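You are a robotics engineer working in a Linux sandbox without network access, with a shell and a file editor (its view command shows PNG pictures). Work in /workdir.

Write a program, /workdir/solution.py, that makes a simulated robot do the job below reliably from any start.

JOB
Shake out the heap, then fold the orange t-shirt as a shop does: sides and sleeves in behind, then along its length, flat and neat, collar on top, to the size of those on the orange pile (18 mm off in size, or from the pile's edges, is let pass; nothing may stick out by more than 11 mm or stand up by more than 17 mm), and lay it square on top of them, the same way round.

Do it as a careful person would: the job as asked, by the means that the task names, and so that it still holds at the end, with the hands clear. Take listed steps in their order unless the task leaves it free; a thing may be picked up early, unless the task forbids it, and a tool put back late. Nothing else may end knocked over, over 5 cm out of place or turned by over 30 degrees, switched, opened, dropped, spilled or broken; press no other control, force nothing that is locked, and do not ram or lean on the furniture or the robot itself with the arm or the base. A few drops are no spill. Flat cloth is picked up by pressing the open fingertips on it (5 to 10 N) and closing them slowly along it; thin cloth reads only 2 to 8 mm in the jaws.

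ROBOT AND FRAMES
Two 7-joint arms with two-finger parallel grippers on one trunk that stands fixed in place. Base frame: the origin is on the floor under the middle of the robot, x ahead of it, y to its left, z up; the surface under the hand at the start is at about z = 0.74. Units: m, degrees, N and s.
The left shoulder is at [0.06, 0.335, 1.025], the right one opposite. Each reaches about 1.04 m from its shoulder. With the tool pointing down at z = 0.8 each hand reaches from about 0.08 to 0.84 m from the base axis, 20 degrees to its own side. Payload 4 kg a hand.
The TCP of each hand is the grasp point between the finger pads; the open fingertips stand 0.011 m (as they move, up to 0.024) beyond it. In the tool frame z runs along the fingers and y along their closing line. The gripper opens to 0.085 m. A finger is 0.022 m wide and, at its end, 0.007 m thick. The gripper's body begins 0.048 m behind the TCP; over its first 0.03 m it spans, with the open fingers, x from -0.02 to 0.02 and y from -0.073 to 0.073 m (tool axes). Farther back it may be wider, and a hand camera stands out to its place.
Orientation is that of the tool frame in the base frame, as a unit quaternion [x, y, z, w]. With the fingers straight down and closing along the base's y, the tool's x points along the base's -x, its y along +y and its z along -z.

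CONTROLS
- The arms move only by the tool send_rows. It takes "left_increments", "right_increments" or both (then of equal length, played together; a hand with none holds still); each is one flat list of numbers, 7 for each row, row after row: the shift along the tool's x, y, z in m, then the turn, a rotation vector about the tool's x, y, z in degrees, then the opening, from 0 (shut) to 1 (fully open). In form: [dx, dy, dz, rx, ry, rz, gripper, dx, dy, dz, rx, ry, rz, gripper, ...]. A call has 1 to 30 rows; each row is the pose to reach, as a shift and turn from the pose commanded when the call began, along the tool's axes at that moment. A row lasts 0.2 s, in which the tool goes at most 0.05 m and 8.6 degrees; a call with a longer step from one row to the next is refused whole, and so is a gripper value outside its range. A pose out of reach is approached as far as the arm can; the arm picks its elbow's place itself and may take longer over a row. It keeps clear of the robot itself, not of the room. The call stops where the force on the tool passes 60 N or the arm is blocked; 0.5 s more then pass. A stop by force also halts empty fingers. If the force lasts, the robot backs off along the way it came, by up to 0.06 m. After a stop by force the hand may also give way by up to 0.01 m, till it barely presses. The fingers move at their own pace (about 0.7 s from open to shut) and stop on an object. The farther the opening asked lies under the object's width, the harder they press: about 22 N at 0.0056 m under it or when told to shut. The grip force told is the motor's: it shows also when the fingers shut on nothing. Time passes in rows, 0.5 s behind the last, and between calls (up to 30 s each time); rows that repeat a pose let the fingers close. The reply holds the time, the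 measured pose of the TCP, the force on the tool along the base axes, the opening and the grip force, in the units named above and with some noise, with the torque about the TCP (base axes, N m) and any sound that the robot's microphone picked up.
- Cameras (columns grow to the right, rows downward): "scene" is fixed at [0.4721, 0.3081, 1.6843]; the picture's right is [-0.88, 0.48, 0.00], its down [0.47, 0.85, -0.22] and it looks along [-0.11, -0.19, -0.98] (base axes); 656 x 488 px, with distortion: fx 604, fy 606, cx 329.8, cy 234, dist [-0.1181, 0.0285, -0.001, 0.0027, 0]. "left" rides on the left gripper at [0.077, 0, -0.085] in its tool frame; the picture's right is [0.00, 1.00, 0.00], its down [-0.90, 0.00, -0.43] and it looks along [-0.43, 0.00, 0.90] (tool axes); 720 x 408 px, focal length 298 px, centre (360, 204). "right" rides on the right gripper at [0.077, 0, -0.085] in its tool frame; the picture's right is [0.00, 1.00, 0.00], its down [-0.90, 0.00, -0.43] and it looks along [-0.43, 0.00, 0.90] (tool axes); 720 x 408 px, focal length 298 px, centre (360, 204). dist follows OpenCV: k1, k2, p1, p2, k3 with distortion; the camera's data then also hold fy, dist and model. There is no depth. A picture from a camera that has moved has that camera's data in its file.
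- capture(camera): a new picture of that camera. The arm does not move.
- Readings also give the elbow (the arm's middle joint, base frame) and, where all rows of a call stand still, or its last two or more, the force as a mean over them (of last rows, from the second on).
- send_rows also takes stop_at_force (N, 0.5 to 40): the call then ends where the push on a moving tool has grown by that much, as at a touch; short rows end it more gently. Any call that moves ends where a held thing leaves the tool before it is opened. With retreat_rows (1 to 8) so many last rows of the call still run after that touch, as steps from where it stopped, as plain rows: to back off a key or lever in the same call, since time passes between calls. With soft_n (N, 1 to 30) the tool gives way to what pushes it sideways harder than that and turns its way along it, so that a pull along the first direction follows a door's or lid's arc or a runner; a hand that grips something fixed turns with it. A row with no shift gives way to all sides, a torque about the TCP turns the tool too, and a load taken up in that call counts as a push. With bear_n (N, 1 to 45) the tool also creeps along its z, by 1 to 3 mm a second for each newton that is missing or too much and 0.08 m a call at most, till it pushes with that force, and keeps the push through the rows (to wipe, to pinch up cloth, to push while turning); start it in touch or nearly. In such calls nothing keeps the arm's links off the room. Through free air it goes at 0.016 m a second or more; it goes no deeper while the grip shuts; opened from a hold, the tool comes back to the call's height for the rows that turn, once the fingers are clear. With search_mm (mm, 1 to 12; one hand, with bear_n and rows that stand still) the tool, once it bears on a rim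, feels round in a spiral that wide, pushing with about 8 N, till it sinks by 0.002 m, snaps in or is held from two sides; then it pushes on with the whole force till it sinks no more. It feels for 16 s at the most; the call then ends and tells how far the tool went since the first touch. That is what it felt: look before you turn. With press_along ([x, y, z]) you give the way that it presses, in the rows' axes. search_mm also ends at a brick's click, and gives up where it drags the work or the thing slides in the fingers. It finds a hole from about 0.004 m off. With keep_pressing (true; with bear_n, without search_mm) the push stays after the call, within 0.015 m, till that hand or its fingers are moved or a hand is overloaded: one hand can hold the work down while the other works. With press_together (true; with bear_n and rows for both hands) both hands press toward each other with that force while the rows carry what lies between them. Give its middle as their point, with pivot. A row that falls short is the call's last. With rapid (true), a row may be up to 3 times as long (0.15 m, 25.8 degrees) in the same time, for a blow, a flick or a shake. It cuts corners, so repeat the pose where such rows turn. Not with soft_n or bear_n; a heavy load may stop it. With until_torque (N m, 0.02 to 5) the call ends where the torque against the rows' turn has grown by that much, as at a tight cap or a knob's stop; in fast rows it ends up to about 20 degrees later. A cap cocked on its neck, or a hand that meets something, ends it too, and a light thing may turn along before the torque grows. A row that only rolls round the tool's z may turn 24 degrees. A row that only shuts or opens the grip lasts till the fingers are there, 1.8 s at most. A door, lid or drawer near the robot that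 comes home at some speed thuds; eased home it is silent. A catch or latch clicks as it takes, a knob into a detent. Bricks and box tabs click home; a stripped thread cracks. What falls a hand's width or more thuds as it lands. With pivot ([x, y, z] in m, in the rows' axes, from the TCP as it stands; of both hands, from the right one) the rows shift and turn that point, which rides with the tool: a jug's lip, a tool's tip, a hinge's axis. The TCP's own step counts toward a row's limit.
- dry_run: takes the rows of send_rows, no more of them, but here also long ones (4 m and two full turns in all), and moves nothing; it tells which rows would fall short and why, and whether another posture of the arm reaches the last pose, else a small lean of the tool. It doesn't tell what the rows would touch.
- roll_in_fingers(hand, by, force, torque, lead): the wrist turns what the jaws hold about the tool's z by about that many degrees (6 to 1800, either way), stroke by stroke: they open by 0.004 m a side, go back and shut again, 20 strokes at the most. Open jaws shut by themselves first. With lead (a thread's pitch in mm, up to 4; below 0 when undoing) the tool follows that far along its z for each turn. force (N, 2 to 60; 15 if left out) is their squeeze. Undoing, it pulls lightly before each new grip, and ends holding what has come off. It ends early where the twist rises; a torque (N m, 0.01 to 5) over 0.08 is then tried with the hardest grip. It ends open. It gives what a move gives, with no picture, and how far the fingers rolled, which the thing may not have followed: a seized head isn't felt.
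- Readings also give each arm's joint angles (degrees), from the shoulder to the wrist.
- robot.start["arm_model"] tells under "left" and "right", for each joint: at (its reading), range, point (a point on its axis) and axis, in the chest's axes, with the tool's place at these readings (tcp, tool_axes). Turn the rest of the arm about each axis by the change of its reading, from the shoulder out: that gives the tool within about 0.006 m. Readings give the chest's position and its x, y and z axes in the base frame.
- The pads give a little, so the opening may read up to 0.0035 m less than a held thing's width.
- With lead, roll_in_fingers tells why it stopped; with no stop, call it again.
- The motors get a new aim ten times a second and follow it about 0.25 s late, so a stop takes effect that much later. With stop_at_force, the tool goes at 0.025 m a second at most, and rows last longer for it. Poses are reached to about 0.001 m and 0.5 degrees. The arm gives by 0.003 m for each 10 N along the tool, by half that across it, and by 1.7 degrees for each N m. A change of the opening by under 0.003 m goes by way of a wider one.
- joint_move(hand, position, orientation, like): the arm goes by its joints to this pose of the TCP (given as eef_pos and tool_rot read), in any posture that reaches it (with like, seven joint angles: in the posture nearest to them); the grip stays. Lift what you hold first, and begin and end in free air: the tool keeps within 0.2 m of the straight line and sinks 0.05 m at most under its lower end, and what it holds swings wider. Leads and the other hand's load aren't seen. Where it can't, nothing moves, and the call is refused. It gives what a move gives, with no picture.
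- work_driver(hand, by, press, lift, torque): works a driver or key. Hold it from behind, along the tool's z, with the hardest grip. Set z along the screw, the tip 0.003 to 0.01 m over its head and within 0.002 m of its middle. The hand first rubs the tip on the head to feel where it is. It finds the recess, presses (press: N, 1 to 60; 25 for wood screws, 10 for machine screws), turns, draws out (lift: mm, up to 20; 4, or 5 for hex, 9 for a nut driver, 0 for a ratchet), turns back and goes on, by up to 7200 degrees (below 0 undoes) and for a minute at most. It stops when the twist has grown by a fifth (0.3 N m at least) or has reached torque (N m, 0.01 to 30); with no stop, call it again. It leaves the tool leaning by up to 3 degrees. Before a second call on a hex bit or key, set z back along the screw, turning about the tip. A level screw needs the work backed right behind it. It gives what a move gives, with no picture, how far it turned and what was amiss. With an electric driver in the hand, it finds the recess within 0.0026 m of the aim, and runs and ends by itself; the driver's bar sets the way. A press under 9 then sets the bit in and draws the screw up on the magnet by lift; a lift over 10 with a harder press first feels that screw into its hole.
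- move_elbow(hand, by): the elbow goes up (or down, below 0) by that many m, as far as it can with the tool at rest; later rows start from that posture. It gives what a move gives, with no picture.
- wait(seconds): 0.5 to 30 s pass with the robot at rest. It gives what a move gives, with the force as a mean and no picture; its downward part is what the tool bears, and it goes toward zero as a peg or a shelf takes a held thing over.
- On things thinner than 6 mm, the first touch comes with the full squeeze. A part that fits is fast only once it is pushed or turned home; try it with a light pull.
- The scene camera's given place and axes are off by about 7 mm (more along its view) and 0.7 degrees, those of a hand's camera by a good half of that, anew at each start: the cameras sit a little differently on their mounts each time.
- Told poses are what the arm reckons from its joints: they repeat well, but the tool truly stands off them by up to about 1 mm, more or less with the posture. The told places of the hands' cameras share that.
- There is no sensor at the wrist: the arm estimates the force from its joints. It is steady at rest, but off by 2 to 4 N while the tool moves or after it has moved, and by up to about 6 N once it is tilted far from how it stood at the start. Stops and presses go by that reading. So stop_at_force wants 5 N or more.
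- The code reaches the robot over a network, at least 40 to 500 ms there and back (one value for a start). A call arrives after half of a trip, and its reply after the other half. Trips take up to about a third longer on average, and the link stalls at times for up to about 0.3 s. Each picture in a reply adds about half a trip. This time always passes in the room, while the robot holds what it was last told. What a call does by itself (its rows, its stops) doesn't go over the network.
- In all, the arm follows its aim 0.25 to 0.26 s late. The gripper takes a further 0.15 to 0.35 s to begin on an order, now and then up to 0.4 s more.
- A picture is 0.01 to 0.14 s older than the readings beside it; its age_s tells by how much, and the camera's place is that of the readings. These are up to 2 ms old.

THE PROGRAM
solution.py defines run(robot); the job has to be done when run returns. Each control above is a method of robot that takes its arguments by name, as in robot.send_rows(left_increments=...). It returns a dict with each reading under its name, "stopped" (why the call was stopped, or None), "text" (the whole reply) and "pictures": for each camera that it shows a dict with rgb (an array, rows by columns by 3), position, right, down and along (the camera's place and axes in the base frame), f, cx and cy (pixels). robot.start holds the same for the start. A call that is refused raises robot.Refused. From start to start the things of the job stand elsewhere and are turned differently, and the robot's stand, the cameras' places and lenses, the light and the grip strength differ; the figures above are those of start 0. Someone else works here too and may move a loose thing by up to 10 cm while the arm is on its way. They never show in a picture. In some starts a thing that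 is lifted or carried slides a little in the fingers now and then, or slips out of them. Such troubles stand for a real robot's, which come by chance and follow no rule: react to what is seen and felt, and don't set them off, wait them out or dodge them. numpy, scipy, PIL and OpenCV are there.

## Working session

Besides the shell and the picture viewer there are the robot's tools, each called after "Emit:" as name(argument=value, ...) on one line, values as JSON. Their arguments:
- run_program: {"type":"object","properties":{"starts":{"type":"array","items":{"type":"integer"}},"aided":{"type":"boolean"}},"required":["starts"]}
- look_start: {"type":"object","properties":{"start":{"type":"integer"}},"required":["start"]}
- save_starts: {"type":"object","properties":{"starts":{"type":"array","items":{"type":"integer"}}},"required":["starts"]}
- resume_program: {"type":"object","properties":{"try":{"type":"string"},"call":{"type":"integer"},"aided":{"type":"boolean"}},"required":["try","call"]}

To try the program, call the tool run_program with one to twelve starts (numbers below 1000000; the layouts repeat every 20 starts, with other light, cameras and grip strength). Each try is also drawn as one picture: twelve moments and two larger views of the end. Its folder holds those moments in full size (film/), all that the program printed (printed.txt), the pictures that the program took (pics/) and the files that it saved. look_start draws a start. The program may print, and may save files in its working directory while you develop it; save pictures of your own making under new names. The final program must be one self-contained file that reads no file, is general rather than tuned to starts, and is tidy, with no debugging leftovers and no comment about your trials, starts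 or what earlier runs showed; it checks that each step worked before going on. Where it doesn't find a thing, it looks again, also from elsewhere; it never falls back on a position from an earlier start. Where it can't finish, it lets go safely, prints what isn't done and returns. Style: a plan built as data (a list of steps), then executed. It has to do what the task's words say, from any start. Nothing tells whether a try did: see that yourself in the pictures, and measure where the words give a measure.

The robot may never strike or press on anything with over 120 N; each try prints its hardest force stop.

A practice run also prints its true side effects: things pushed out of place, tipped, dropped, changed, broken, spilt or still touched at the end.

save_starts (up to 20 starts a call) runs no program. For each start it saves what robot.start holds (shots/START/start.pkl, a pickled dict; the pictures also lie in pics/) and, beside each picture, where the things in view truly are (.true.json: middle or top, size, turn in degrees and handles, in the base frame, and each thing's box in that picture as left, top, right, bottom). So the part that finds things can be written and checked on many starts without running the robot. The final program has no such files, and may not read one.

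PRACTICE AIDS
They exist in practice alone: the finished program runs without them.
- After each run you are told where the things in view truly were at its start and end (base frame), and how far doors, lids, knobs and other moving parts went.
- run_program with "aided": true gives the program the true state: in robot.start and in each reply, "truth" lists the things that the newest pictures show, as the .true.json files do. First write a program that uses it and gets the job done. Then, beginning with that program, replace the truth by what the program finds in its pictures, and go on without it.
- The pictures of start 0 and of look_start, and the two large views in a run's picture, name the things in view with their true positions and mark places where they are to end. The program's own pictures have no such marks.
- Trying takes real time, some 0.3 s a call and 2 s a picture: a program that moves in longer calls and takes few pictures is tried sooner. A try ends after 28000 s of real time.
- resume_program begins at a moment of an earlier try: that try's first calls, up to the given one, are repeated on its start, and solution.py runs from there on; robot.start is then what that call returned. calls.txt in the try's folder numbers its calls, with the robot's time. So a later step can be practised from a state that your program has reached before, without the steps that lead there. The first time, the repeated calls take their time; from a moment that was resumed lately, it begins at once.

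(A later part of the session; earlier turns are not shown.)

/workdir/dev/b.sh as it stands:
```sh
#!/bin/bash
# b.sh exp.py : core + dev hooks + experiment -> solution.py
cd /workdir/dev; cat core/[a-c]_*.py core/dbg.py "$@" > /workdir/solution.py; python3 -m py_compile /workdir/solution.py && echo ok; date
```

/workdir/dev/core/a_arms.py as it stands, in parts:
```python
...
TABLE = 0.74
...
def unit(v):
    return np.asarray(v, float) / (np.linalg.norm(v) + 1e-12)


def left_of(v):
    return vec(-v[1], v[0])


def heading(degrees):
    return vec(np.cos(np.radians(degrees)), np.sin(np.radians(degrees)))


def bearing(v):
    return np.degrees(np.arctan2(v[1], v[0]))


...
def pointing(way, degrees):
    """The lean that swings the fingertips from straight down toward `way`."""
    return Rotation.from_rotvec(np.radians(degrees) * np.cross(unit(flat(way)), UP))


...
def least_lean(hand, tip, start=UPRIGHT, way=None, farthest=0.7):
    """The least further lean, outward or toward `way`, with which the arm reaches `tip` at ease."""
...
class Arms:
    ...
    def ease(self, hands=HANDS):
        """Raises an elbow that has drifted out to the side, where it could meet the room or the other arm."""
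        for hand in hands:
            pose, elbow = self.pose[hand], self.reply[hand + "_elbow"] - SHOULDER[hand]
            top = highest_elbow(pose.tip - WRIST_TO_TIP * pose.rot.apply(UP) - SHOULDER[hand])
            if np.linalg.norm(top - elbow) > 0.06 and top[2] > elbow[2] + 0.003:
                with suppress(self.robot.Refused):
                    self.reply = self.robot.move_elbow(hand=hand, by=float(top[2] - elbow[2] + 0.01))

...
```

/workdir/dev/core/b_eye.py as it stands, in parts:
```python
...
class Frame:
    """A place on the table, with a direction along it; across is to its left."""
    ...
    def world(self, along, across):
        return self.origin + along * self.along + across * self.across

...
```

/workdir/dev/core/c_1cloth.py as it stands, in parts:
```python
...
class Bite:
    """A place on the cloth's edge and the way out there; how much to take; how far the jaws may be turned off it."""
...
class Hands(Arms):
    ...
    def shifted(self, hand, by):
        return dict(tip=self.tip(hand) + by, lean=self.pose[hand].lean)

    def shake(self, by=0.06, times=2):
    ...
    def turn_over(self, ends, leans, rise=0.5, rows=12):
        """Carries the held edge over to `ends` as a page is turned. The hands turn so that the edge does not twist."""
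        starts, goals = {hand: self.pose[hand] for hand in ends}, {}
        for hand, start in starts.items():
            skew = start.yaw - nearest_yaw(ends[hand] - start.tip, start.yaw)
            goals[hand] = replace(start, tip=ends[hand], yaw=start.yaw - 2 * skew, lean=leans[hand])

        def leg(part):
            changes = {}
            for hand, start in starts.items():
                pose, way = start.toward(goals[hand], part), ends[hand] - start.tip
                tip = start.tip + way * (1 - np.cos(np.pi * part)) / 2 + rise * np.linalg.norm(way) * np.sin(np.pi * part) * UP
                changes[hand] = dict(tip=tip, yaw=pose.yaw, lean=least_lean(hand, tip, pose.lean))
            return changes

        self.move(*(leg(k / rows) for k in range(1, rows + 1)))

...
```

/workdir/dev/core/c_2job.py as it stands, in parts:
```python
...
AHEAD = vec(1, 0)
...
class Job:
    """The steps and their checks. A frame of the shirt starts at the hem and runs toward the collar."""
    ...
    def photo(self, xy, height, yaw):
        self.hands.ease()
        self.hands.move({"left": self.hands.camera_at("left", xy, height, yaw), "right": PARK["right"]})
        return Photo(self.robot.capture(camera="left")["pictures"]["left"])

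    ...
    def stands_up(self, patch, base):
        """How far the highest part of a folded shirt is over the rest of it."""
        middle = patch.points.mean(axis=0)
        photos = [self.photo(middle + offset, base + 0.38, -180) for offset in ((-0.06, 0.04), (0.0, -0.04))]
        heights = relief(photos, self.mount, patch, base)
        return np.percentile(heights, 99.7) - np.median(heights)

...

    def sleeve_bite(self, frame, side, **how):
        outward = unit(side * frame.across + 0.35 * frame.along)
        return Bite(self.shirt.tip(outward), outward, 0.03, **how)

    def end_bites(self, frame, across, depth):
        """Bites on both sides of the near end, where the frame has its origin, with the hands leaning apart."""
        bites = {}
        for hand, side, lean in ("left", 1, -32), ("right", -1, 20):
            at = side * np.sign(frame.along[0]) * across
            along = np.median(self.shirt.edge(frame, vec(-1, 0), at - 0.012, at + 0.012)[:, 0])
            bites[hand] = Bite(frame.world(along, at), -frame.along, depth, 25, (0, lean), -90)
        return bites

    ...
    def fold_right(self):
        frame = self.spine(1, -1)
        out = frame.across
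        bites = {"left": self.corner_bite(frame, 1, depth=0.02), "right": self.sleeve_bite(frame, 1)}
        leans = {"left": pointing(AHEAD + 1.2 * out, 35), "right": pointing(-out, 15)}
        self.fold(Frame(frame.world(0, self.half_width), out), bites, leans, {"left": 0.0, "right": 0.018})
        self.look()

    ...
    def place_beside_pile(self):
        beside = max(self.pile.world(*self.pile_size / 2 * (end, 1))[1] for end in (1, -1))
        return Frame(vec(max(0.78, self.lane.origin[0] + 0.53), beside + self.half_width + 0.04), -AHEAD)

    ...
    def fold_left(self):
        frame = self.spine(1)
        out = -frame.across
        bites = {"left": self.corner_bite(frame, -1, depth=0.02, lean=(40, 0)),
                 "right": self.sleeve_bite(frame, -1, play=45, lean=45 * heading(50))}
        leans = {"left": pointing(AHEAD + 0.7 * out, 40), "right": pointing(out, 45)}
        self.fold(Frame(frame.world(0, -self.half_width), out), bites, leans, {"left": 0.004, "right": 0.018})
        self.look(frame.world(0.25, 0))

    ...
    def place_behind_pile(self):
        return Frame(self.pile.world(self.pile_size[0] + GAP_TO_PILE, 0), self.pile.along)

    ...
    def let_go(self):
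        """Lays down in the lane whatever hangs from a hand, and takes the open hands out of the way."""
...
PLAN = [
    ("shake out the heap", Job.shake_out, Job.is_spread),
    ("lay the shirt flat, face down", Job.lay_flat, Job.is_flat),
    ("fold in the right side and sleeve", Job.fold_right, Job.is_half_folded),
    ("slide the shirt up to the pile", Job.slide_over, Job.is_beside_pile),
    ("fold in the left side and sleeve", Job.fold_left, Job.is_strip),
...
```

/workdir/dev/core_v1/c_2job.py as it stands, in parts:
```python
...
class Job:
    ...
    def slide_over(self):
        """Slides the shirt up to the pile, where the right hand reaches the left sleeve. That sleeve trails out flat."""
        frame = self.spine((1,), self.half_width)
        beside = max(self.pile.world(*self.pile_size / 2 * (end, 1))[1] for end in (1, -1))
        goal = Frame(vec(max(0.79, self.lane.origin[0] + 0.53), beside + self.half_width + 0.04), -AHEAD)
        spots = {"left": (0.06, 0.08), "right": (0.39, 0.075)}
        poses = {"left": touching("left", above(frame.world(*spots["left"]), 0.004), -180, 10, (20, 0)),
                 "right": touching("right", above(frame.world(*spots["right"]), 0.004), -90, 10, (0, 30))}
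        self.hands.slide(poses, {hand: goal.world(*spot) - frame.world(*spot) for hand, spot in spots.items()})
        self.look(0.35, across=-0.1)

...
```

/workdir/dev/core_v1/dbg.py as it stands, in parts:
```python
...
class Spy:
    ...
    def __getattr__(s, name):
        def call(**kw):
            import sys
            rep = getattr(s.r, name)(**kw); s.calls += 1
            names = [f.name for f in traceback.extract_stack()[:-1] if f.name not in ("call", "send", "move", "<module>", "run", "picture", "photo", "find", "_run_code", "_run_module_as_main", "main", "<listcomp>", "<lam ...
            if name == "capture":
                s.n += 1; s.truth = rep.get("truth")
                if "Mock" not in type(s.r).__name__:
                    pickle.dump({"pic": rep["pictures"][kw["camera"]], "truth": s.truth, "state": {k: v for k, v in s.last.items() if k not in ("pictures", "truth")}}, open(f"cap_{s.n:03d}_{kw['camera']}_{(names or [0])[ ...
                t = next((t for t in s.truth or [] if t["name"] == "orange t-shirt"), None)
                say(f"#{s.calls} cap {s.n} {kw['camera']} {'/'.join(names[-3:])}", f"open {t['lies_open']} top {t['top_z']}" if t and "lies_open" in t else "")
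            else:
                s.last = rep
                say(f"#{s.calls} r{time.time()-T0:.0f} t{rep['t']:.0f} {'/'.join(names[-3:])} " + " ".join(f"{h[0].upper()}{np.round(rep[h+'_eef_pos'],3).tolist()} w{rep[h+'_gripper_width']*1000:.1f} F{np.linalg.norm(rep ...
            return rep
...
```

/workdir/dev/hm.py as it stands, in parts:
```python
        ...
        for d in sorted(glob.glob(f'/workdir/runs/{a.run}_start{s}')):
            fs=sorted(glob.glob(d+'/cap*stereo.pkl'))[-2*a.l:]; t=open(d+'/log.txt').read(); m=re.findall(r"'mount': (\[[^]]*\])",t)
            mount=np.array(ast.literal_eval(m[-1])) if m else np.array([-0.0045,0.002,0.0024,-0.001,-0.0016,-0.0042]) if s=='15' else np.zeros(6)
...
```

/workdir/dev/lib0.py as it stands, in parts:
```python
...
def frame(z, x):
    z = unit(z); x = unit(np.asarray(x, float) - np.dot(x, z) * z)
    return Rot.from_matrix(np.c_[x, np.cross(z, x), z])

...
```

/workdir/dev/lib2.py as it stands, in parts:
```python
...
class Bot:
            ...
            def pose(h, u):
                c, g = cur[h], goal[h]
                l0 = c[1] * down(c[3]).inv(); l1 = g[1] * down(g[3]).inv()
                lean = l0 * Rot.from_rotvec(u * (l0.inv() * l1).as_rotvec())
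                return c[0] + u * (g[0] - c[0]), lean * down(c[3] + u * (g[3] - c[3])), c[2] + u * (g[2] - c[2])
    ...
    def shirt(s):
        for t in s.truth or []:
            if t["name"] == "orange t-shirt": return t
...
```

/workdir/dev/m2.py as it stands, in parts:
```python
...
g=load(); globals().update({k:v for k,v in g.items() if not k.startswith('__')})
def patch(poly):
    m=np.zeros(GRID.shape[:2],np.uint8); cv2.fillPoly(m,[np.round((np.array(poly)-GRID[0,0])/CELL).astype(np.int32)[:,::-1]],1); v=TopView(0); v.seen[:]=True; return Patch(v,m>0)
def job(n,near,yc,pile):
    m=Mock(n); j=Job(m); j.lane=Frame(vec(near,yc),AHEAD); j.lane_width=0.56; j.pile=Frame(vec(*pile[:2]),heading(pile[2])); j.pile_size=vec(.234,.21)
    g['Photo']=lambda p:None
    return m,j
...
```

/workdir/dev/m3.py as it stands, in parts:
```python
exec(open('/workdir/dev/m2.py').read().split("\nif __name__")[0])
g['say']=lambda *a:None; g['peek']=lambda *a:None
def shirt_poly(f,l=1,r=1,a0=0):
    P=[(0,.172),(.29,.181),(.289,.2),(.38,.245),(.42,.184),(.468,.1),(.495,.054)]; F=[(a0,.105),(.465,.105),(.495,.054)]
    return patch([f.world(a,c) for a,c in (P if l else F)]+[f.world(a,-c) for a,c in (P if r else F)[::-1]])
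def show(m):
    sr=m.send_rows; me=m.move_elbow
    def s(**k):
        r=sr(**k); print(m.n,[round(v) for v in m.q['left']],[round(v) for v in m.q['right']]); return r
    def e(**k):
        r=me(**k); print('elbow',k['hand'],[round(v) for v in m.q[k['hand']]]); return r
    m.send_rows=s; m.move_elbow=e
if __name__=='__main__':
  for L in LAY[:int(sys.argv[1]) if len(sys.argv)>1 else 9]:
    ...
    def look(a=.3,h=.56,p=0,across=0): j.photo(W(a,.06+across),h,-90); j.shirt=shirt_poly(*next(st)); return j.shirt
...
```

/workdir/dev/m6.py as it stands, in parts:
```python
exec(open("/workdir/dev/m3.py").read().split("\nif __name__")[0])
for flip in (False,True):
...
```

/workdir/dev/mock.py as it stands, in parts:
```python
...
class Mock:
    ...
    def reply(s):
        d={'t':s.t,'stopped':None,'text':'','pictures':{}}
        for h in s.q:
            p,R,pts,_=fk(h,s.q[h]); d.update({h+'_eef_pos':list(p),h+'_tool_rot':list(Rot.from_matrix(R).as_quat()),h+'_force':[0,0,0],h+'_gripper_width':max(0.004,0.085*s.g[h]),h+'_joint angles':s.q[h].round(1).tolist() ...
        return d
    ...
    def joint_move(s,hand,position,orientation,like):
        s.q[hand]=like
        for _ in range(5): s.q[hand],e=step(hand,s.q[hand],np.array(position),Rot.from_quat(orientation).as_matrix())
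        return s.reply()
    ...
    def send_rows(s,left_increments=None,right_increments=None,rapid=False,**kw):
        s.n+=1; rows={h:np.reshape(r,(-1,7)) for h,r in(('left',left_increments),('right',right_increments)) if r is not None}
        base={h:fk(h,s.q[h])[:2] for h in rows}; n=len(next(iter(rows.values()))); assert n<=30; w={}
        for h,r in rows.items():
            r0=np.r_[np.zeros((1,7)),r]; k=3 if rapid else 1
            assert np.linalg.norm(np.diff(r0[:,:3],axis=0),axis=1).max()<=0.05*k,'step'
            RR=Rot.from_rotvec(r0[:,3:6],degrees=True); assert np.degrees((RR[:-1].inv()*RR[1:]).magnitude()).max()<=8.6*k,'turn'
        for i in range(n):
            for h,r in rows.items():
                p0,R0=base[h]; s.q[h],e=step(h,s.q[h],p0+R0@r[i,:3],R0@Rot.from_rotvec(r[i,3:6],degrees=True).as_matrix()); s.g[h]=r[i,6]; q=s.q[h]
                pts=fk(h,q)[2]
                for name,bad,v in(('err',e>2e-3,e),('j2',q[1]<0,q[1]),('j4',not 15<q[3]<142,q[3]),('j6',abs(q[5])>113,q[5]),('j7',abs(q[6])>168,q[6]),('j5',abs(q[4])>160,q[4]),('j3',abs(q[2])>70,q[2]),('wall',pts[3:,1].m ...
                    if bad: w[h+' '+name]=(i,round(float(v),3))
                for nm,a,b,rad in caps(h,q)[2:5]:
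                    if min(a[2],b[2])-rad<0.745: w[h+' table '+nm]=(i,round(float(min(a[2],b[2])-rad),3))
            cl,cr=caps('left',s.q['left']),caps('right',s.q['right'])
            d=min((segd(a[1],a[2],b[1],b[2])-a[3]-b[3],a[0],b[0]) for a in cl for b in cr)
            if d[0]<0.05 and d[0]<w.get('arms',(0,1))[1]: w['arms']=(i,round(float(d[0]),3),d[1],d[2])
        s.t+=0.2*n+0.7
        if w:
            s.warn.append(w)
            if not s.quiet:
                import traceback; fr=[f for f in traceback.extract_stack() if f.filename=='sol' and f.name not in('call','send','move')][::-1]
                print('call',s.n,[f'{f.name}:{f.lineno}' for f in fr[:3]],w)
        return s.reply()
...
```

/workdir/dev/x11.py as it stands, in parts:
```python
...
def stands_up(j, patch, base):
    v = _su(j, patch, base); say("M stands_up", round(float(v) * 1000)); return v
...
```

```bash
cd /workdir/dev
cat > m7.py <<'E'
exec(open("/workdir/dev/m3.py").read().split("\nif __name__")[0])
LAY=LAY+((2,.205,.35,(.54,-.03,20)),(4,.205,.35,(.50,-.09,-9)))
def rect(f,a=.12,c=.107): return patch([f.world(-a,-c),f.world(a,-c),f.world(a,c),f.world(-a,c)])
g['relief']=lambda *a: np.zeros(5)
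if __name__=='__main__':
  for L in (LAY if len(sys.argv)<2 else [LAY[int(sys.argv[1])]]):
    print('--',L); m,j=job(*L); W=j.lane.world; j.mount_known=True
    if len(sys.argv)>2: show(m)
    f=Frame(W(max(.53,.75-L[1]),-.025),heading(182)); f2=j.place_beside_pile()
    st=iter([shirt_poly(f,1,1),shirt_poly(f,0,1),shirt_poly(f2,0,1),shirt_poly(f2,0,0),rect(Frame(f2.world(.12,0),AHEAD)),rect(j.place_behind_pile())])
    def fs(near,plane,vps):
        for v in vps[:2 if plane<.01 else 1]: j.photo(*v)
        j.shirt=next(st); return j.shirt
    def ff(plane): j.photo(j.pile.origin+(0,.06),.44,-180); return rect(j.pile)
    j.find_shirt=fs; j.find_folded=ff; j.find_pile=lambda: ff(0); j.look()
    for name,do,check in PLAN[2:]:
        try: do(j); check(j)
        except Trouble as e: print(name,'TROUBLE',e)
        if do is Job.fold_length: j.stands_up(j.shirt,0)
    j.let_go(); print(m.t)
E
python3 m7.py 2>&1 | cut -c1-220
```

```text
-- (1, 0.205, 0.35, (0.37, -0.07, 3))
call 15 ['come_down:494', 'nip:503', 'fold:798'] {'arms': (14, -0.053, 'upper', 'wrist')}
call 16 ['nip:506', 'fold:798', 'fold_left:839'] {'arms': (3, -0.007, 'upper', 'fore')}
call 17 ['turn_over:540', 'fold:803', 'fold_left:839'] {'arms': (0, -0.003, 'upper', 'fore')}
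call 21 ['come_down:494', 'nip:503', 'fold:798'] {'left j4': (14, 142.111)}
call 22 ['nip:506', 'fold:798', 'fold_length:848'] {'left j4': (3, 142.111)}
call 24 ['slip_off:552', 'fold:804', 'fold_length:848'] {'left j4': (8, -3.635), 'right j4': (8, -0.131), 'left err': (8, 0.014)}
call 25 ['photo:609', 'look_closely:659', 'fold_length:849'] {'left j4': (13, -72.49), 'left j6': (13, 137.761)}
call 26 ['photo:609', 'stands_up:664', 'stands_up:1021'] {'left j4': (1, -92.098), 'left j5': (1, -174.676), 'left j3': (1, 179.204)}
call 27 ['photo:609', 'stands_up:664', 'stands_up:1021'] {'left j4': (2, -75.443), 'left j5': (2, -173.063), 'left j3': (2, 179.004)}
call 28 ['photo:609', 'slide_behind:858'] {'left j4': (6, -90.267), 'left j5': (6, -164.711), 'left j3': (6, 170.103)}
call 29 ['come_down:494', 'slide:544', 'slide:817'] {'left j4': (12, -105.869), 'left j5': (12, -188.502), 'left j3': (12, 156.989)}
call 30 ['slide:545', 'slide:817', 'slide_behind:865'] {'left j4': (9, -105.869), 'left j5': (9, -188.502), 'left j3': (9, 156.989)}
call 31 ['slide:546', 'slide:817', 'slide_behind:865'] {'left j4': (13, -98.043), 'left j5': (13, -201.482), 'left j3': (13, 180.016)}
call 32 ['slide:548', 'slide:817', 'slide_behind:865'] {'left j4': (1, -95.643), 'left j5': (1, -200.786), 'left j3': (1, 186.33)}
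call 33 ['photo:609', 'look_closely:659', 'slide_behind:866'] {'left j4': (5, -43.366), 'left j5': (5, -196.888), 'left j3': (5, 214.64)}
call 34 ['photo:609', 'lay_on_pile:871'] {'left j4': (5, -91.575), 'left j5': (5, -175.84), 'left j3': (5, 220.76)}
call 35 ['come_down:494', 'nip:503', 'lay_on_pile:873'] {'left j4': (16, -106.415), 'left j5': (16, -267.811), 'left j3': (16, 199.961), 'right wall': (14, -0.38)}
call 36 ['nip:506', 'lay_on_pile:873'] {'left j4': (9, -102.773), 'left j5': (9, -264.966), 'left j3': (9, 200.884)}
call 37 ['lay_on_pile:885'] {'left j4': (18, -139.292), 'left j5': (18, -296.513), 'left j3': (18, 194.635), 'right wall': (9, -0.371)}
call 38 ['slip_off:552', 'lay_on_pile:887'] {'left j4': (8, -137.817), 'left j5': (8, -235.942), 'left j3': (8, 192.247)}
call 39 ['photo:609', 'is_on_pile:947'] {'left j4': (12, -91.173), 'left j5': (12, -171.612), 'left j3': (12, 203.708)}
call 40 ['photo:609', 'stands_up:664', 'stands_up:1021'] {'left j4': (1, -94.971), 'left j5': (1, -169.833), 'left j3': (1, 200.603)}
call 41 ['photo:609', 'stands_up:664', 'stands_up:1021'] {'left j4': (2, -77.081), 'left j5': (2, -175.796), 'left j3': (2, 201.53)}
call 42 ['let_go:894'] {'left j4': (5, -67.391), 'left j5': (5, -188.817), 'left j3': (5, 198.481)}
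call 43 ['let_go:897'] {'left j4': (13, -84.192), 'left j5': (13, -194.626), 'left j3': (13, 224.414)}
124.99999999999999
-- (14, 0.305, 0.31, (0.543, -0.087, 6))
call 15 ['come_down:494', 'nip:503', 'fold:798'] {'arms': (14, -0.02, 'upper', 'fore')}
call 16 ['nip:506', 'fold:798', 'fold_left:839'] {'arms': (0, 0.019, 'upper', 'fore')}
call 17 ['turn_over:540', 'fold:803', 'fold_left:839'] {'arms': (0, 0.021, 'upper', 'fore')}
call 24 ['slip_off:552', 'fold:804', 'fold_length:848'] {'left j4': (8, -3.417), 'right j4': (8, -0.077), 'left err': (8, 0.015), 'right err': (8, 0.002)}
call 25 ['photo:609', 'look_closely:659', 'fold_length:849'] {'left j4': (12, -58.519), 'left j6': (12, 128.064)}
call 26 ['photo:609', 'stands_up:664', 'stands_up:1021'] {'left j4': (1, -80.925), 'left j5': (1, -174.882), 'left j3': (1, 178.987)}
call 27 ['photo:609', 'stands_up:664', 'stands_up:1021'] {'left j4': (2, -61.523), 'left j5': (2, -173.822), 'left j3': (2, 179.372)}
call 28 ['photo:609', 'slide_behind:858'] {'left j4': (5, -67.292), 'left j5': (5, -168.787), 'left j3': (5, 178.851)}
call 29 ['come_down:494', 'slide:544', 'slide:817'] {'left j4': (11, -94.134), 'left j5': (11, -176.75), 'left j3': (11, 156.71)}
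call 30 ['slide:545', 'slide:817', 'slide_behind:865'] {'left j4': (9, -94.134), 'left j5': (9, -176.75), 'left j3': (9, 156.71)}
call 31 ['slide:546', 'slide:817', 'slide_behind:865'] {'left j4': (17, -58.11), 'left j5': (17, -177.595), 'left j3': (17, 171.145)}
call 32 ['slide:548', 'slide:817', 'slide_behind:865'] {'left j4': (1, -55.056), 'left j5': (1, -178.013), 'left j3': (1, 171.149)}
call 33 ['photo:609', 'look_closely:659', 'slide_behind:866'] {'left j4': (8, -39.833), 'left j5': (8, -179.509), 'left j3': (8, 192.517)}
call 34 ['photo:609', 'lay_on_pile:871'] {'left j4': (7, -67.704), 'left j5': (7, -176.253), 'left j3': (7, 193.487)}
call 35 ['come_down:494', 'nip:503', 'lay_on_pile:873'] {'left j4': (16, -70.079), 'left j5': (16, -231.987), 'left j3': (16, 186.443)}
call 36 ['nip:506', 'lay_on_pile:873'] {'left j4': (9, -64.971), 'left j5': (9, -230.937), 'left j3': (9, 187.761)}
call 37 ['lay_on_pile:885'] {'left j4': (18, -119.287), 'left j5': (18, -260.729), 'left j3': (18, 136.434), 'right wall': (18, -0.384)}
call 38 ['slip_off:552', 'lay_on_pile:887'] {'left j4': (8, -121.256), 'left j5': (8, -297.311), 'left j3': (8, 118.446), 'right wall': (8, -0.377)}
call 39 ['photo:609', 'is_on_pile:947'] {'left j4': (13, -67.769), 'left j5': (13, -357.064), 'left j3': (13, 195.067)}
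call 40 ['photo:609', 'stands_up:664', 'stands_up:1021'] {'left j4': (1, -76.423), 'left j5': (1, -354.709), 'left j3': (1, 194.63)}
call 41 ['photo:609', 'stands_up:664', 'stands_up:1021'] {'left j4': (2, -50.532), 'left j5': (2, -358.109), 'left j3': (2, 194.07), 'arms': (2, 0.021, 'wrist', 'cam')}
call 42 ['let_go:894'] {'left j4': (5, -40.154), 'left j5': (5, -366.877), 'left j3': (5, 189.796), 'arms': (5, 0.019, 'wrist', 'cam')}
call 43 ['let_go:897'] {'left j4': (13, -83.769), 'left j5': (13, -368.052), 'left j3': (13, 206.24), 'left j7': (13, 210.625)}
126.59999999999998
-- (5, 0.205, 0.37, (0.414, -0.054, 27))
call 1 ['photo:609', 'look:655'] {'left j2': (1, -1.416), 'left j3': (14, -70.24), 'left j6': (15, 114.834)}
call 15 ['come_down:494', 'nip:503', 'fold:798'] {'arms': (15, -0.001, 'upper', 'fore')}
call 16 ['nip:506', 'fold:798', 'fold_left:839'] {'arms': (3, 0.021, 'upper', 'fore')}
call 17 ['turn_over:540', 'fold:803', 'fold_left:839'] {'arms': (1, 0.029, 'upper', 'fore')}
call 24 ['slip_off:552', 'fold:804', 'fold_length:848'] {'left j4': (8, -3.151), 'left err': (8, 0.016), 'right j4': (8, 5.78)}
call 25 ['photo:609', 'look_closely:659', 'fold_length:849'] {'left j4': (12, -75.32), 'left j6': (12, 139.414)}
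call 26 ['photo:609', 'stands_up:664', 'stands_up:1021'] {'left j4': (1, -93.847), 'left j5': (1, -176.104), 'left j3': (1, 177.943)}
call 27 ['photo:609', 'stands_up:664', 'stands_up:1021'] {'left j4': (2, -79.076), 'left j5': (2, -173.623), 'left j3': (2, 177.58)}
call 28 ['photo:609', 'slide_behind:858'] {'left j4': (6, -88.667), 'left j5': (6, -164.97), 'left j3': (6, 169.267)}
call 29 ['come_down:494', 'slide:544', 'slide:817'] {'left j4': (12, -104.907), 'left j5': (12, -192.606), 'left j3': (12, 154.954)}
call 30 ['slide:545', 'slide:817', 'slide_behind:865'] {'left j4': (9, -104.907), 'left j5': (9, -192.606), 'left j3': (9, 154.954)}
call 31 ['slide:546', 'slide:817', 'slide_behind:865'] {'left j4': (10, -108.229), 'left j5': (10, -203.245), 'left j3': (10, 167.184)}
call 32 ['slide:548', 'slide:817', 'slide_behind:865'] {'left j4': (1, -105.759), 'left j5': (1, -203.697), 'left j3': (1, 174.621)}
call 33 ['photo:609', 'look_closely:659', 'slide_behind:866'] {'left j4': (7, -62.41), 'left j5': (7, -192.423), 'left j3': (7, 211.214)}
call 34 ['photo:609', 'lay_on_pile:871'] {'left j4': (5, -89.074), 'left j5': (5, -168.341), 'left j3': (5, 183.796)}
call 35 ['come_down:494', 'nip:503', 'lay_on_pile:873'] {'left j4': (18, -118.284), 'left j5': (18, -230.164), 'left j3': (18, 149.144)}
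call 36 ['nip:506', 'lay_on_pile:873'] {'left j4': (9, -115.75), 'left j5': (9, -230.237), 'left j3': (9, 152.257)}
call 37 ['lay_on_pile:885'] {'left j4': (18, -137.819), 'left j5': (18, -242.932), 'left j3': (18, 136.727), 'right wall': (18, -0.387)}
call 38 ['slip_off:552', 'lay_on_pile:887'] {'left j4': (8, -132.789), 'left j5': (8, -278.91), 'left j3': (8, 137.37), 'right wall': (8, -0.391)}
call 39 ['photo:609', 'is_on_pile:947'] {'left j4': (15, -87.904), 'left j5': (15, -336.092), 'left j3': (15, 137.167)}
call 40 ['photo:609', 'stands_up:664', 'stands_up:1021'] {'left j4': (1, -93.806), 'left j5': (1, -343.589), 'left j3': (1, 167.252)}
call 41 ['photo:609', 'stands_up:664', 'stands_up:1021'] {'left j4': (2, -75.311), 'left j5': (2, -341.863), 'left j3': (2, 168.551)}
call 42 ['let_go:894'] {'left j4': (5, -63.877), 'left j5': (5, -353.248), 'left j3': (5, 166.475)}
call 43 ['let_go:897'] {'left j4': (12, -83.394), 'left j5': (12, -363.409), 'left j3': (12, 191.391), 'left j7': (12, 206.023)}
134.20000000000002
-- (3, 0.205, 0.35, (0.393, -0.039, -9))
call 15 ['come_down:494', 'nip:503', 'fold:798'] {'arms': (15, -0.038, 'upper', 'fore')}
call 16 ['nip:506', 'fold:798', 'fold_left:839'] {'arms': (0, 0.004, 'upper', 'fore')}
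call 17 ['turn_over:540', 'fold:803', 'fold_left:839'] {'arms': (1, 0.009, 'upper', 'fore')}
call 21 ['come_down:494', 'nip:503', 'fold:798'] {'left j4': (14, 142.128)}
call 22 ['nip:506', 'fold:798', 'fold_length:848'] {'left j4': (3, 142.128)}
call 24 ['slip_off:552', 'fold:804', 'fold_length:848'] {'left j4': (8, 10.261), 'right j4': (8, -0.18), 'left err': (8, 0.009)}
call 35 ['come_down:494', 'nip:503', 'lay_on_pile:873'] {'right wall': (12, -0.371)}
call 38 ['slip_off:552', 'lay_on_pile:887'] {'left j4': (7, 142.37)}
126.49999999999999
-- (2, 0.205, 0.35, (0.54, -0.03, 20))
call 15 ['come_down:494', 'nip:503', 'fold:798'] {'arms': (17, 0.029, 'upper', 'fore')}
call 16 ['nip:506', 'fold:798', 'fold_left:839'] {'arms': (0, 0.039, 'upper', 'fore')}
call 17 ['turn_over:540', 'fold:803', 'fold_left:839'] {'arms': (2, 0.047, 'upper', 'fore')}
call 24 ['slip_off:552', 'fold:804', 'fold_length:848'] {'left j4': (8, 12.587), 'right j4': (8, -0.305), 'left err': (8, 0.01)}
call 37 ['lay_on_pile:885'] {'right wall': (18, -0.377)}
call 38 ['slip_off:552', 'lay_on_pile:887'] {'right wall': (8, -0.384)}
call 39 ['photo:609', 'is_on_pile:947'] {'left j3': (14, -77.909)}
call 40 ['photo:609', 'stands_up:664', 'stands_up:1021'] {'left j5': (1, -166.763)}
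call 41 ['photo:609', 'stands_up:664', 'stands_up:1021'] {'left j5': (2, -166.026)}
call 42 ['let_go:894'] {'left j5': (5, -174.623)}
call 43 ['let_go:897'] {'left j5': (12, -181.892), 'left j7': (12, 207.886)}
130.7
-- (4, 0.205, 0.35, (0.5, -0.09, -9))
call 15 ['come_down:494', 'nip:503', 'fold:798'] {'arms': (14, -0.079, 'upper', 'fore')}
call 16 ['nip:506', 'fold:798', 'fold_left:839'] {'arms': (0, -0.017, 'upper', 'fore')}
call 17 ['turn_over:540', 'fold:803', 'fold_left:839'] {'arms': (0, -0.018, 'upper', 'fore')}
call 24 ['slip_off:552', 'fold:804', 'fold_length:848'] {'left j4': (8, -3.734), 'right j4': (8, -3.799), 'left err': (8, 0.014), 'right err': (8, 0.004)}
call 25 ['photo:609', 'look_closely:659', 'fold_length:849'] {'left j4': (14, -71.948), 'right j4': (14, -93.228), 'left j6': (14, 137.662), 'right j6': (14, 180.817)}
call 26 ['photo:609', 'stands_up:664', 'stands_up:1021'] {'left j4': (1, -91.698), 'left j5': (1, -174.086), 'left j3': (1, 178.441), 'right j4': (1, -93.228), 'right j6': (1, 180.817)}
call 27 ['photo:609', 'stands_up:664', 'stands_up:1021'] {'left j4': (2, -74.745), 'left j5': (2, -172.463), 'left j3': (2, 178.306), 'right j4': (2, -93.228), 'right j6': (2, 180.817)}
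call 28 ['photo:609', 'slide_behind:858'] {'left j4': (4, -73.315), 'left j5': (4, -166.906), 'left j3': (4, 176.038), 'right j4': (4, -93.228), 'right j6': (4, 180.817)}
call 29 ['come_down:494', 'slide:544', 'slide:817'] {'left j4': (11, -105.861), 'left j5': (11, -177.659), 'left j3': (11, 155.909), 'right j4': (11, -81.035), 'right j6': (10, 114.448)}
call 30 ['slide:545', 'slide:817', 'slide_behind:865'] {'left j4': (9, -105.861), 'left j5': (9, -177.659), 'left j3': (9, 155.909), 'right j4': (9, -81.035)}
call 31 ['slide:546', 'slide:817', 'slide_behind:865'] {'left j4': (23, -56.858), 'left j5': (23, -177.988), 'left j3': (23, 175.588), 'right j4': (23, -85.533), 'right j6': (23, 116.643)}
call 32 ['slide:548', 'slide:817', 'slide_behind:865'] {'left j4': (1, -53.754), 'left j5': (1, -178.306), 'left j3': (1, 175.562), 'right j4': (1, -82.952), 'right j6': (1, 123.121)}
call 33 ['photo:609', 'look_closely:659', 'slide_behind:866'] {'left j4': (6, -39.627), 'left j5': (6, -180.896), 'left j3': (6, 196.125), 'right j4': (6, -94.762), 'right j3': (6, -118.056)}
call 34 ['photo:609', 'lay_on_pile:871'] {'left j4': (7, -73.886), 'left j5': (7, -176.226), 'left j3': (7, 197.081), 'right j4': (7, -93.817), 'right j5': (7, 174.947), 'right j3': (7, -163.384)}
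call 35 ['come_down:494', 'nip:503', 'lay_on_pile:873'] {'left j4': (14, -61.034), 'left j5': (14, -230.368), 'left j3': (14, 189.32), 'right j4': (14, -87.264), 'right j5': (7, 160.499), 'right j3': (14, -185.133)}
call 36 ['nip:506', 'lay_on_pile:873'] {'left j4': (9, -54.835), 'left j5': (9, -229.54), 'left j3': (9, 190.36), 'right j4': (9, -82.891), 'right j3': (9, -184.256)}
call 37 ['lay_on_pile:885'] {'left j4': (18, -118.835), 'left j5': (18, -254.769), 'left j3': (18, 170.302), 'right j4': (18, -134.409), 'right j3': (18, -203.867)}
call 38 ['slip_off:552', 'lay_on_pile:887'] {'left j4': (8, -122.541), 'left j5': (8, -241.405), 'left j3': (8, 176.71), 'right j4': (8, -135.016), 'right j3': (8, -188.517)}
call 39 ['photo:609', 'is_on_pile:947'] {'left j4': (11, -73.634), 'left j5': (11, -172.09), 'left j3': (11, 187.881), 'right j4': (11, -93.703), 'right j3': (11, -167.737), 'right j5': (11, 176.285)}
call 40 ['photo:609', 'stands_up:664', 'stands_up:1021'] {'left j4': (1, -80.871), 'left j5': (1, -170.008), 'left j3': (1, 186.776), 'right j4': (1, -93.703), 'right j5': (1, 176.285), 'right j3': (1, -167.737)}
call 41 ['photo:609', 'stands_up:664', 'stands_up:1021'] {'left j4': (2, -57.276), 'left j5': (2, -172.235), 'left j3': (2, 186.91), 'right j4': (2, -93.703), 'right j5': (2, 176.285), 'right j3': (2, -167.737), 'arms': 
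call 42 ['let_go:894'] {'left j4': (5, -38.706), 'left j5': (5, -182.237), 'left j3': (5, 183.189), 'right j4': (5, -93.703), 'right j5': (5, 176.285), 'right j3': (5, -167.737), 'arms': (5, 0.029, 'cam', 'cam')}
call 43 ['let_go:897'] {'left j4': (13, -83.656), 'left j5': (13, -186.445), 'left j3': (13, 201.253), 'right j4': (13, -93.703), 'right j5': (13, 176.285), 'right j3': (13, -167.737)}
132.59999999999997
```

```bash
cd /workdir/dev; python3 - <<'E'
p='mock.py'; s=open(p).read()
s=s.replace("""                print('call',s.n,[f'{f.name}:{f.lineno}' for f in fr[:3]],w)""","""                seen=s.__dict__.setdefault('seen',{}); w={k:v[1:] for k,v in w.items() if k not in seen or (k=='arms' and v[1]<seen[k][0]-0.005 or k=='arms' and s.n-seen['n']>3)}; seen.update(w)
                if 'arms' in w: seen['n']=s.n
                if w: print('call',s.n,'/'.join(f.name for f in fr[:3]),w)""")
s=s.replace("not 15<q[3]<142","not 15<q[3]<144").replace("pts[3:,1].min()<-0.37","pts[3:,1].min()<-0.385")
open(p,'w').write(s)
p='core/c_1cloth.py'; s=open(p).read()
s=s.replace('''        return dict(tip=self.tip(hand) + by, lean=self.pose[hand].lean)
''','''        tip = self.tip(hand) + by
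        return dict(tip=tip, lean=least_lean(hand, tip, self.pose[hand].lean, farthest=0.71))
''')
open(p,'w').write(s)
p='core/c_2job.py'; s=open(p).read()
s=s.replace('''    def sleeve_bite(self, frame, side, **how):
        outward = unit(side * frame.across + 0.35 * frame.along)
        return Bite(self.shirt.tip(outward), outward, 0.03, **how)
''','''    def sleeve_bite(self, frame, side, turn, **how):
        """A bite at the sleeve's tip, turned by `turn` from straight across toward the shoulder seam."""
        tip = self.shirt.tip(side * frame.across + 0.35 * frame.along)
        outward = heading(bearing(frame.along) + side * (90 - turn))
        return Bite(tip - side * 0.0003 * (turn - 20) * left_of(outward), outward, 0.03, **how)
''')
s=s.replace('self.sleeve_bite(frame, 1)}','self.sleeve_bite(frame, 1, 20)}').replace('self.sleeve_bite(frame, -1, play=45, lean=45 * heading(50))','self.sleeve_bite(frame, -1, 55, play=5, lean=(25, 35))').replace('"right": pointing(out, 45)}','"right": pointing(out, 25)}').replace("max(0.78, self","max(0.79, self")
open(p,'w').write(s)
E
sh b.sh x11.py; python3 m7.py 2>&1 | cut -c1-200
```

```text
ok
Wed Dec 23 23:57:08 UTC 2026
-- (1, 0.205, 0.35, (0.37, -0.07, 3))
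call 17 turn_over/fold/fold_left {'arms': (0.01, 'fore', 'fore')}
call 35 come_down/nip/lay_on_pile {'right wall': (-0.403,)}
call 39 photo/is_on_pile {'left j5': (-162.754,)}
call 43 let_go {'left j7': (207.142,)}
130.8
-- (14, 0.305, 0.31, (0.543, -0.087, 6))
call 17 turn_over/fold/fold_left {'arms': (0.028, 'fore', 'fore')}
call 35 come_down/nip/lay_on_pile {'right wall': (-0.392,)}
call 39 photo/is_on_pile {'left j5': (-175.504,)}
call 41 photo/stands_up/stands_up {'arms': (0.021, 'wrist', 'cam')}
call 43 let_go {'left j7': (212.838,)}
129.2
-- (5, 0.205, 0.37, (0.414, -0.054, 27))
call 1 photo/look {'left j2': (-1.416,), 'left j3': (-70.24,), 'left j6': (114.834,)}
call 17 turn_over/fold/fold_left {'arms': (0.002, 'fore', 'fore')}
call 18 slip_off/fold/fold_left {'arms': (-0.007, 'fore', 'fore')}
call 40 photo/stands_up/stands_up {'left j5': (-162.656,)}
call 43 let_go {'left j7': (207.489,)}
132.5
-- (3, 0.205, 0.35, (0.393, -0.039, -9))
call 17 turn_over/fold/fold_left {'arms': (0.004, 'fore', 'fore')}
call 18 slip_off/fold/fold_left {'arms': (-0.002, 'fore', 'fore')}
127.79999999999998
-- (2, 0.205, 0.35, (0.54, -0.03, 20))
call 17 turn_over/fold/fold_left {'arms': (0.002, 'fore', 'fore')}
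call 18 slip_off/fold/fold_left {'arms': (-0.009, 'fore', 'fore')}
call 39 photo/is_on_pile {'left j3': (-77.601,)}
call 40 photo/stands_up/stands_up {'left j5': (-166.894,)}
call 43 let_go {'left j7': (208.001,)}
130.5
-- (4, 0.205, 0.35, (0.5, -0.09, -9))
call 17 turn_over/fold/fold_left {'arms': (0.012, 'fore', 'fore')}
call 41 photo/stands_up/stands_up {'arms': (0.032, 'cam', 'cam')}
128.1
```

```bash
cd /workdir/dev; sed -i 's/"right": pointing(out, 25)}/"right": pointing(out, 43)}/' core/c_2job.py; sed -i 's/yaw=start.yaw - 2 \* skew, lean=leans\[hand\])/yaw=start.yaw - np.clip(2 * skew, -95, 95), lean=leans[hand])/' core/c_1cloth.py; sh b.sh x11.py; python3 m7.py 0 1 2>&1 | tail -n 32 | cut -c1-200
```

```text
ok
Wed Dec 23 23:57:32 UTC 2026
elbow right [35, 41, 0, 106, -82, 34, -1]
19 [28, 27, 9, 45, 10, 103, -109] [23, 17, 18, 94, -5, 70, 46]
20 [42, 30, 7, 39, 10, 92, -127] [23, 17, 18, 94, -5, 70, 46]
21 [-17, 39, 8, 142, -74, 37, 14] [50, 40, -8, 115, -19, 6, 54]
22 [-16, 39, 8, 139, -72, 38, 9] [48, 41, -8, 113, -18, 8, 55]
23 [0, 72, 19, 38, -44, 78, -76] [19, 74, -11, 38, -21, 48, 82]
24 [-2, 68, 19, 31, -45, 80, -78] [18, 71, -13, 33, -21, 50, 84]
25 [27, 27, 17, 72, -5, 69, -11] [18, 17, 11, 94, -3, 70, 44]
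26 [26, 19, 17, 91, -4, 57, -9] [18, 17, 11, 94, -3, 70, 44]
27 [30, 30, 16, 74, -4, 64, -16] [18, 17, 11, 94, -3, 70, 44]
28 [70, 10, 10, 91, 11, 72, -63] [18, 17, 11, 94, -3, 70, 44]
29 [-13, 46, -17, 104, -37, 9, 74] [45, 55, 12, 78, -14, 19, 1]
30 [-13, 46, -17, 104, -37, 9, 74] [45, 55, 12, 78, -14, 19, 1]
31 [30, 46, 4, 98, -48, 8, 52] [7, 44, -12, 106, -5, 1, 22]
32 [39, 39, 18, 96, -43, 22, 44] [8, 35, -11, 104, -6, 13, 21]
33 [56, 47, 49, 44, -28, 87, -24] [2, 17, -10, 93, 3, 70, 37]
elbow left [42, 43, 7, 42, 4, 84, -38]
34 [65, 10, 4, 91, 12, 73, -64] [2, 17, -10, 93, 3, 70, 37]
call 35 come_down/nip/lay_on_pile {'right wall': (-0.397,)}
35 [14, 47, -7, 106, -70, 23, -44] [-6, 47, -25, 105, -2, 21, 85]
36 [15, 48, -5, 102, -67, 26, -47] [-5, 48, -25, 101, -2, 23, 86]
37 [38, 28, -9, 138, -128, 12, -10] [8, 25, -23, 138, -8, 16, 72]
38 [3, 21, -60, 136, -133, -13, -14] [5, 6, -27, 136, -15, 35, 74]
elbow left [31, 12, -25, 137, -211, -11, 64]
call 39 photo/is_on_pile {'left j5': (-162.755,)}
39 [46, 12, -20, 90, -163, -74, 111] [2, 17, -10, 93, 3, 70, 37]
40 [53, 12, -23, 94, -161, -73, 100] [2, 17, -10, 93, 3, 70, 37]
41 [55, 25, -21, 76, -158, -78, 102] [2, 17, -10, 93, 3, 70, 37]
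42 [47, 30, -23, 66, -169, -86, 112] [2, 17, -10, 93, 3, 70, 37]
call 43 let_go {'left j7': (207.143,)}
43 [-23, 17, 4, 83, -181, -80, 207] [2, 17, -10, 93, 3, 70, 37]
129.1
```

```bash
cd /workdir/dev; python3 - <<'E'
p='core/a_arms.py'; s=open(p).read()
s=s.replace('''        """Raises an elbow that has drifted out to the side, where it could meet the room or the other arm."""
        for hand in hands:
''','''        """Turns back a wrist that has flipped over, and raises an elbow that has drifted out to the side."""
        for hand in hands:
            joints = np.array(self.reply[hand + "_joint angles"])
            if joints[5] < -30 and self.tip(hand)[2] > TABLE + 0.2:
                like = [*joints[:4], joints[4] % 360 - 180, -joints[5], joints[6] % 360 - 180]
                with suppress(self.robot.Refused):
                    self.reply = self.robot.joint_move(hand=hand, position=list(self.reply[hand + "_eef_pos"]),
                                                       orientation=list(self.reply[hand + "_tool_rot"]), like=list(map(float, like)))
''')
open(p,'w').write(s)
p='core/c_2job.py'; s=open(p).read()
s=s.replace('("left", 1, -32), ("right", -1, 20)','("left", 1, -22), ("right", -1, 12)').replace("((-0.06, 0.04), (0.0, -0.04))","((-0.06, 0.09), (0.0, 0.01))")
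open(p,'w').write(s)
p='core/dbg.py'; s=open(p).read()
s=s.replace('''+ (f" E{np''','''+ (f" J{np.round(rep[h+'_joint angles'][4:]).astype(int).tolist()}" if rep[h+'_joint angles'][5] < 0 or abs(rep[h+'_joint angles'][6]) > 160 or name == "joint_move" else "") + (f" E{np''')
open(p,'w').write(s)
E
sh b.sh x11.py; python3 m7.py 2>&1 | cut -c1-200
```

```text
ok
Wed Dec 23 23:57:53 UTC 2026
-- (1, 0.205, 0.35, (0.37, -0.07, 3))
call 22 nip/fold/fold_length {'arms': (0.049, 'wrist', 'cam')}
call 37 lay_on_pile {'arms': (0.044, 'wrist', 'cam')}
call 38 slip_off/lay_on_pile {'arms': (0.037, 'wrist', 'cam')}
128.9
-- (14, 0.305, 0.31, (0.543, -0.087, 6))
125.6
-- (5, 0.205, 0.37, (0.414, -0.054, 27))
call 1 photo/look {'left j2': (-1.416,), 'left j3': (-70.24,), 'left j6': (114.834,)}
call 35 come_down/nip/lay_on_pile {'arms': (0.047, 'wrist', 'cam')}
call 39 photo/is_on_pile {'left j7': (-176.03,)}
130.4
-- (3, 0.205, 0.35, (0.393, -0.039, -9))
call 38 slip_off/lay_on_pile {'arms': (0.043, 'wrist', 'cam')}
126.49999999999999
-- (2, 0.205, 0.35, (0.54, -0.03, 20))
call 37 lay_on_pile {'right wall': (-0.397,)}
125.99999999999999
-- (4, 0.205, 0.35, (0.5, -0.09, -9))
call 22 nip/fold/fold_length {'arms': (0.049, 'wrist', 'cam')}
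124.69999999999999
```

```bash
cd /workdir/dev; sed -i 's/("left", 1, -22)/("left", 1, -27)/' core/c_2job.py; sh b.sh x11.py; cat > v.py <<'E'
"""v.py run starts [regex]: metrics, checks and stops of the logs"""
import sys,glob,re
pat=sys.argv[3] if len(sys.argv)>3 else r'^M |^CHECK|^TROUBLE|STOP (?!.*as much as was asked)|Error|Trouble|out of reach|J\['
for s in sys.argv[2].split(','):
    for d in sorted(glob.glob(f'/workdir/runs/{sys.argv[1]}_start{s}')):
        print('==',d[14:])
        for l in open(d+'/log.txt'):
            if re.search(pat,l): print(re.sub(r"['{}]",'',l.rstrip()).replace(', ',' ').replace(': ',':')[:230])
E
```

```text
ok
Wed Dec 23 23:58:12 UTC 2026
```

Emit:
resume_program(try="038_start15", call=68)

```text
start 15: the program ran to its end; ended at 298 s after 70 calls; force stops 0; side effects: none; picture: runs/043_start15/film.png
truly, at the start (base frame, m): orange t-shirt middle [0.436, 0.308, 0.776], its own corners (two of the hem, then the upper outer ends) [[0.509, 0.304, 0.743], [0.424, 0.287, 0.76], [0.42, 0.409, 0.741], [0.49, 0.231, 0.741]], the middle of its top edge [0.343, 0.356, 0.742], 17% lying open; folded orange t-shirt middle [0.394, -0.072, 0.771], turned -79.0 degrees; folded orange t-shirt middle [0.405, -0.059, 0.75], turned -82.0 degrees; pink wiping cloth middle [0.575, 0.759, 0.766], its own corners [[0.61, 0.67, 0.754], [0.599, 0.741, 0.745], [0.541, 0.881, 0.786], [0.613, 0.7, 0.777]], 24% lying open
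truly, at the end (base frame, m): orange t-shirt middle [0.395, -0.065, 0.793], its own corners (two of the hem, then the upper outer ends) [[0.504, 0.017, 0.784], [0.521, -0.115, 0.78], [0.393, -0.021, 0.795], [0.373, -0.079, 0.786]], the middle of its top edge [0.499, -0.037, 0.785], 27% lying open; folded orange t-shirt middle [0.379, -0.074, 0.771], turned -80.0 degrees; shirt tub middle [0.612, -0.364, 0.775], turned 1.0 degrees; folded orange t-shirt middle [0.403, -0.059, 0.75], turned -82.0 degrees
```

```bash
cd /workdir/dev; python3 v.py 043 15 '^M |^CHECK|STOP|Error|Trouble|out of reach|J\[|/nip '; ls ../runs/043_start15/*.pkl | xargs -n1 basename | tr '\n' ' '
```

```text
== 043_start15
M lay_flat o:[742 334] b:-0.2 L:478 let:0 1:[162 164 168 260 161 261] -1:[162 164 170 231 153 239] hem:[-2 2 -6]
#6 r36 t153 fold_right/fold/nip L[0.741 0.19 0.766] w2.7 F10 R[0.389 0.103 0.766] w3.4 F8
M fold_right o:[742 334] b:0.0 L:478 let:0 1:[100 108 106 104 98 108] -1:[162 164 170 232 152 240] hem:[-2 0 -8]
CHECK is_half_folded True
M slide_over o:[790 198] b:0.0 L:476 let:0 1:[104 108 106 106 100 108] -1:[166 170 174 257 151 264] hem:[2 -2 -14]
CHECK is_beside_pile True
#21 r159 t190 fold/nip/come_down L[0.769 0.361 0.776] w38.4 F2 J[9 -7 -1] R[0.421 0.438 0.777] w38.4 F3
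#22 r175 t193 fold_left/fold/nip L[0.78 0.343 0.766] w2.7 F7 J[7 -7 -2] R[0.442 0.432 0.767] w3.0 F5
M fold_left o:[789 184] b:2.7 L:484 let:0 1:[95 101 99 97 90 101] -1:[95 100 96 94 92 102] hem:[7 8 -1]
CHECK is_strip False
#30 r299 t215 fold_length/fold/nip L[0.34 0.236 0.769] w3.4 F9 R[0.358 0.096 0.768] w4.2 F10
M fold_length size:[223 204] box:[232 208] out:3 off:[43 206] turn:0.0 let:[-25 20] pile:[233 211]
M stands_up 36
CHECK is_neat False
M slide_behind size:[227 201] box:[240 207] out:8 off:[3 1] turn:-0.1 let:[-28 18] pile:[231 208]
CHECK is_behind_pile True
#50 r518 t259 chain/lay_on_pile/nip L[0.573 0.039 0.772] w8.4 F11 R[0.606 -0.103 0.771] w8.4 F8
#52 r606 t268 chain/lay_on_pile/slip_off L[0.258 -0.019 0.888] w38.0 F2 J[-128 -6 -30] R[0.291 -0.161 0.891] w38.0 F1 E[0.13 -0.37 1.44]
#54 r612 t272 chain/metrics/find_folded L[0.341 -0.011 1.079] w85.1 F2 J[-136 -86 90] R[0.47 -0.261 1.012] w38.0 F1 E[0.19 -0.36 1.42]
M lay_on_pile size:[237 209] box:[246 216] out:6 off:[-3 0] turn:-1.1 let:[-33 18] pile:[231 208]
#56 r625 t287 is_on_pile/find_folded/ease L[0.341 -0.011 1.079] w85.1 F2 J[41 84 -87]
M stands_up 42
CHECK is_on_pile False
M stands_up 44
cap_001_left_find_shirt.pkl cap_002_left_find_shirt.pkl cap_003_left_find_shirt.pkl cap_004_left_find_shirt.pkl cap_005_left_find_shirt.pkl cap_006_left_find_shirt.pkl cap_007_left_find_shirt.pkl cap_008_left_stands_up.pkl cap_009_left_stands_up.pkl cap_010_left_find_folded.pkl cap_011_left_find_shirt.pkl cap_012_left_find_folded.pkl cap_013_left_find_folded.pkl cap_014_left_find_folded.pkl cap_015_left_stands_up.pkl cap_016_left_stands_up.pkl cap_017_left_find_folded.pkl cap_018_left_stands_up.pkl cap_019_left_stands_up.pkl 
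```

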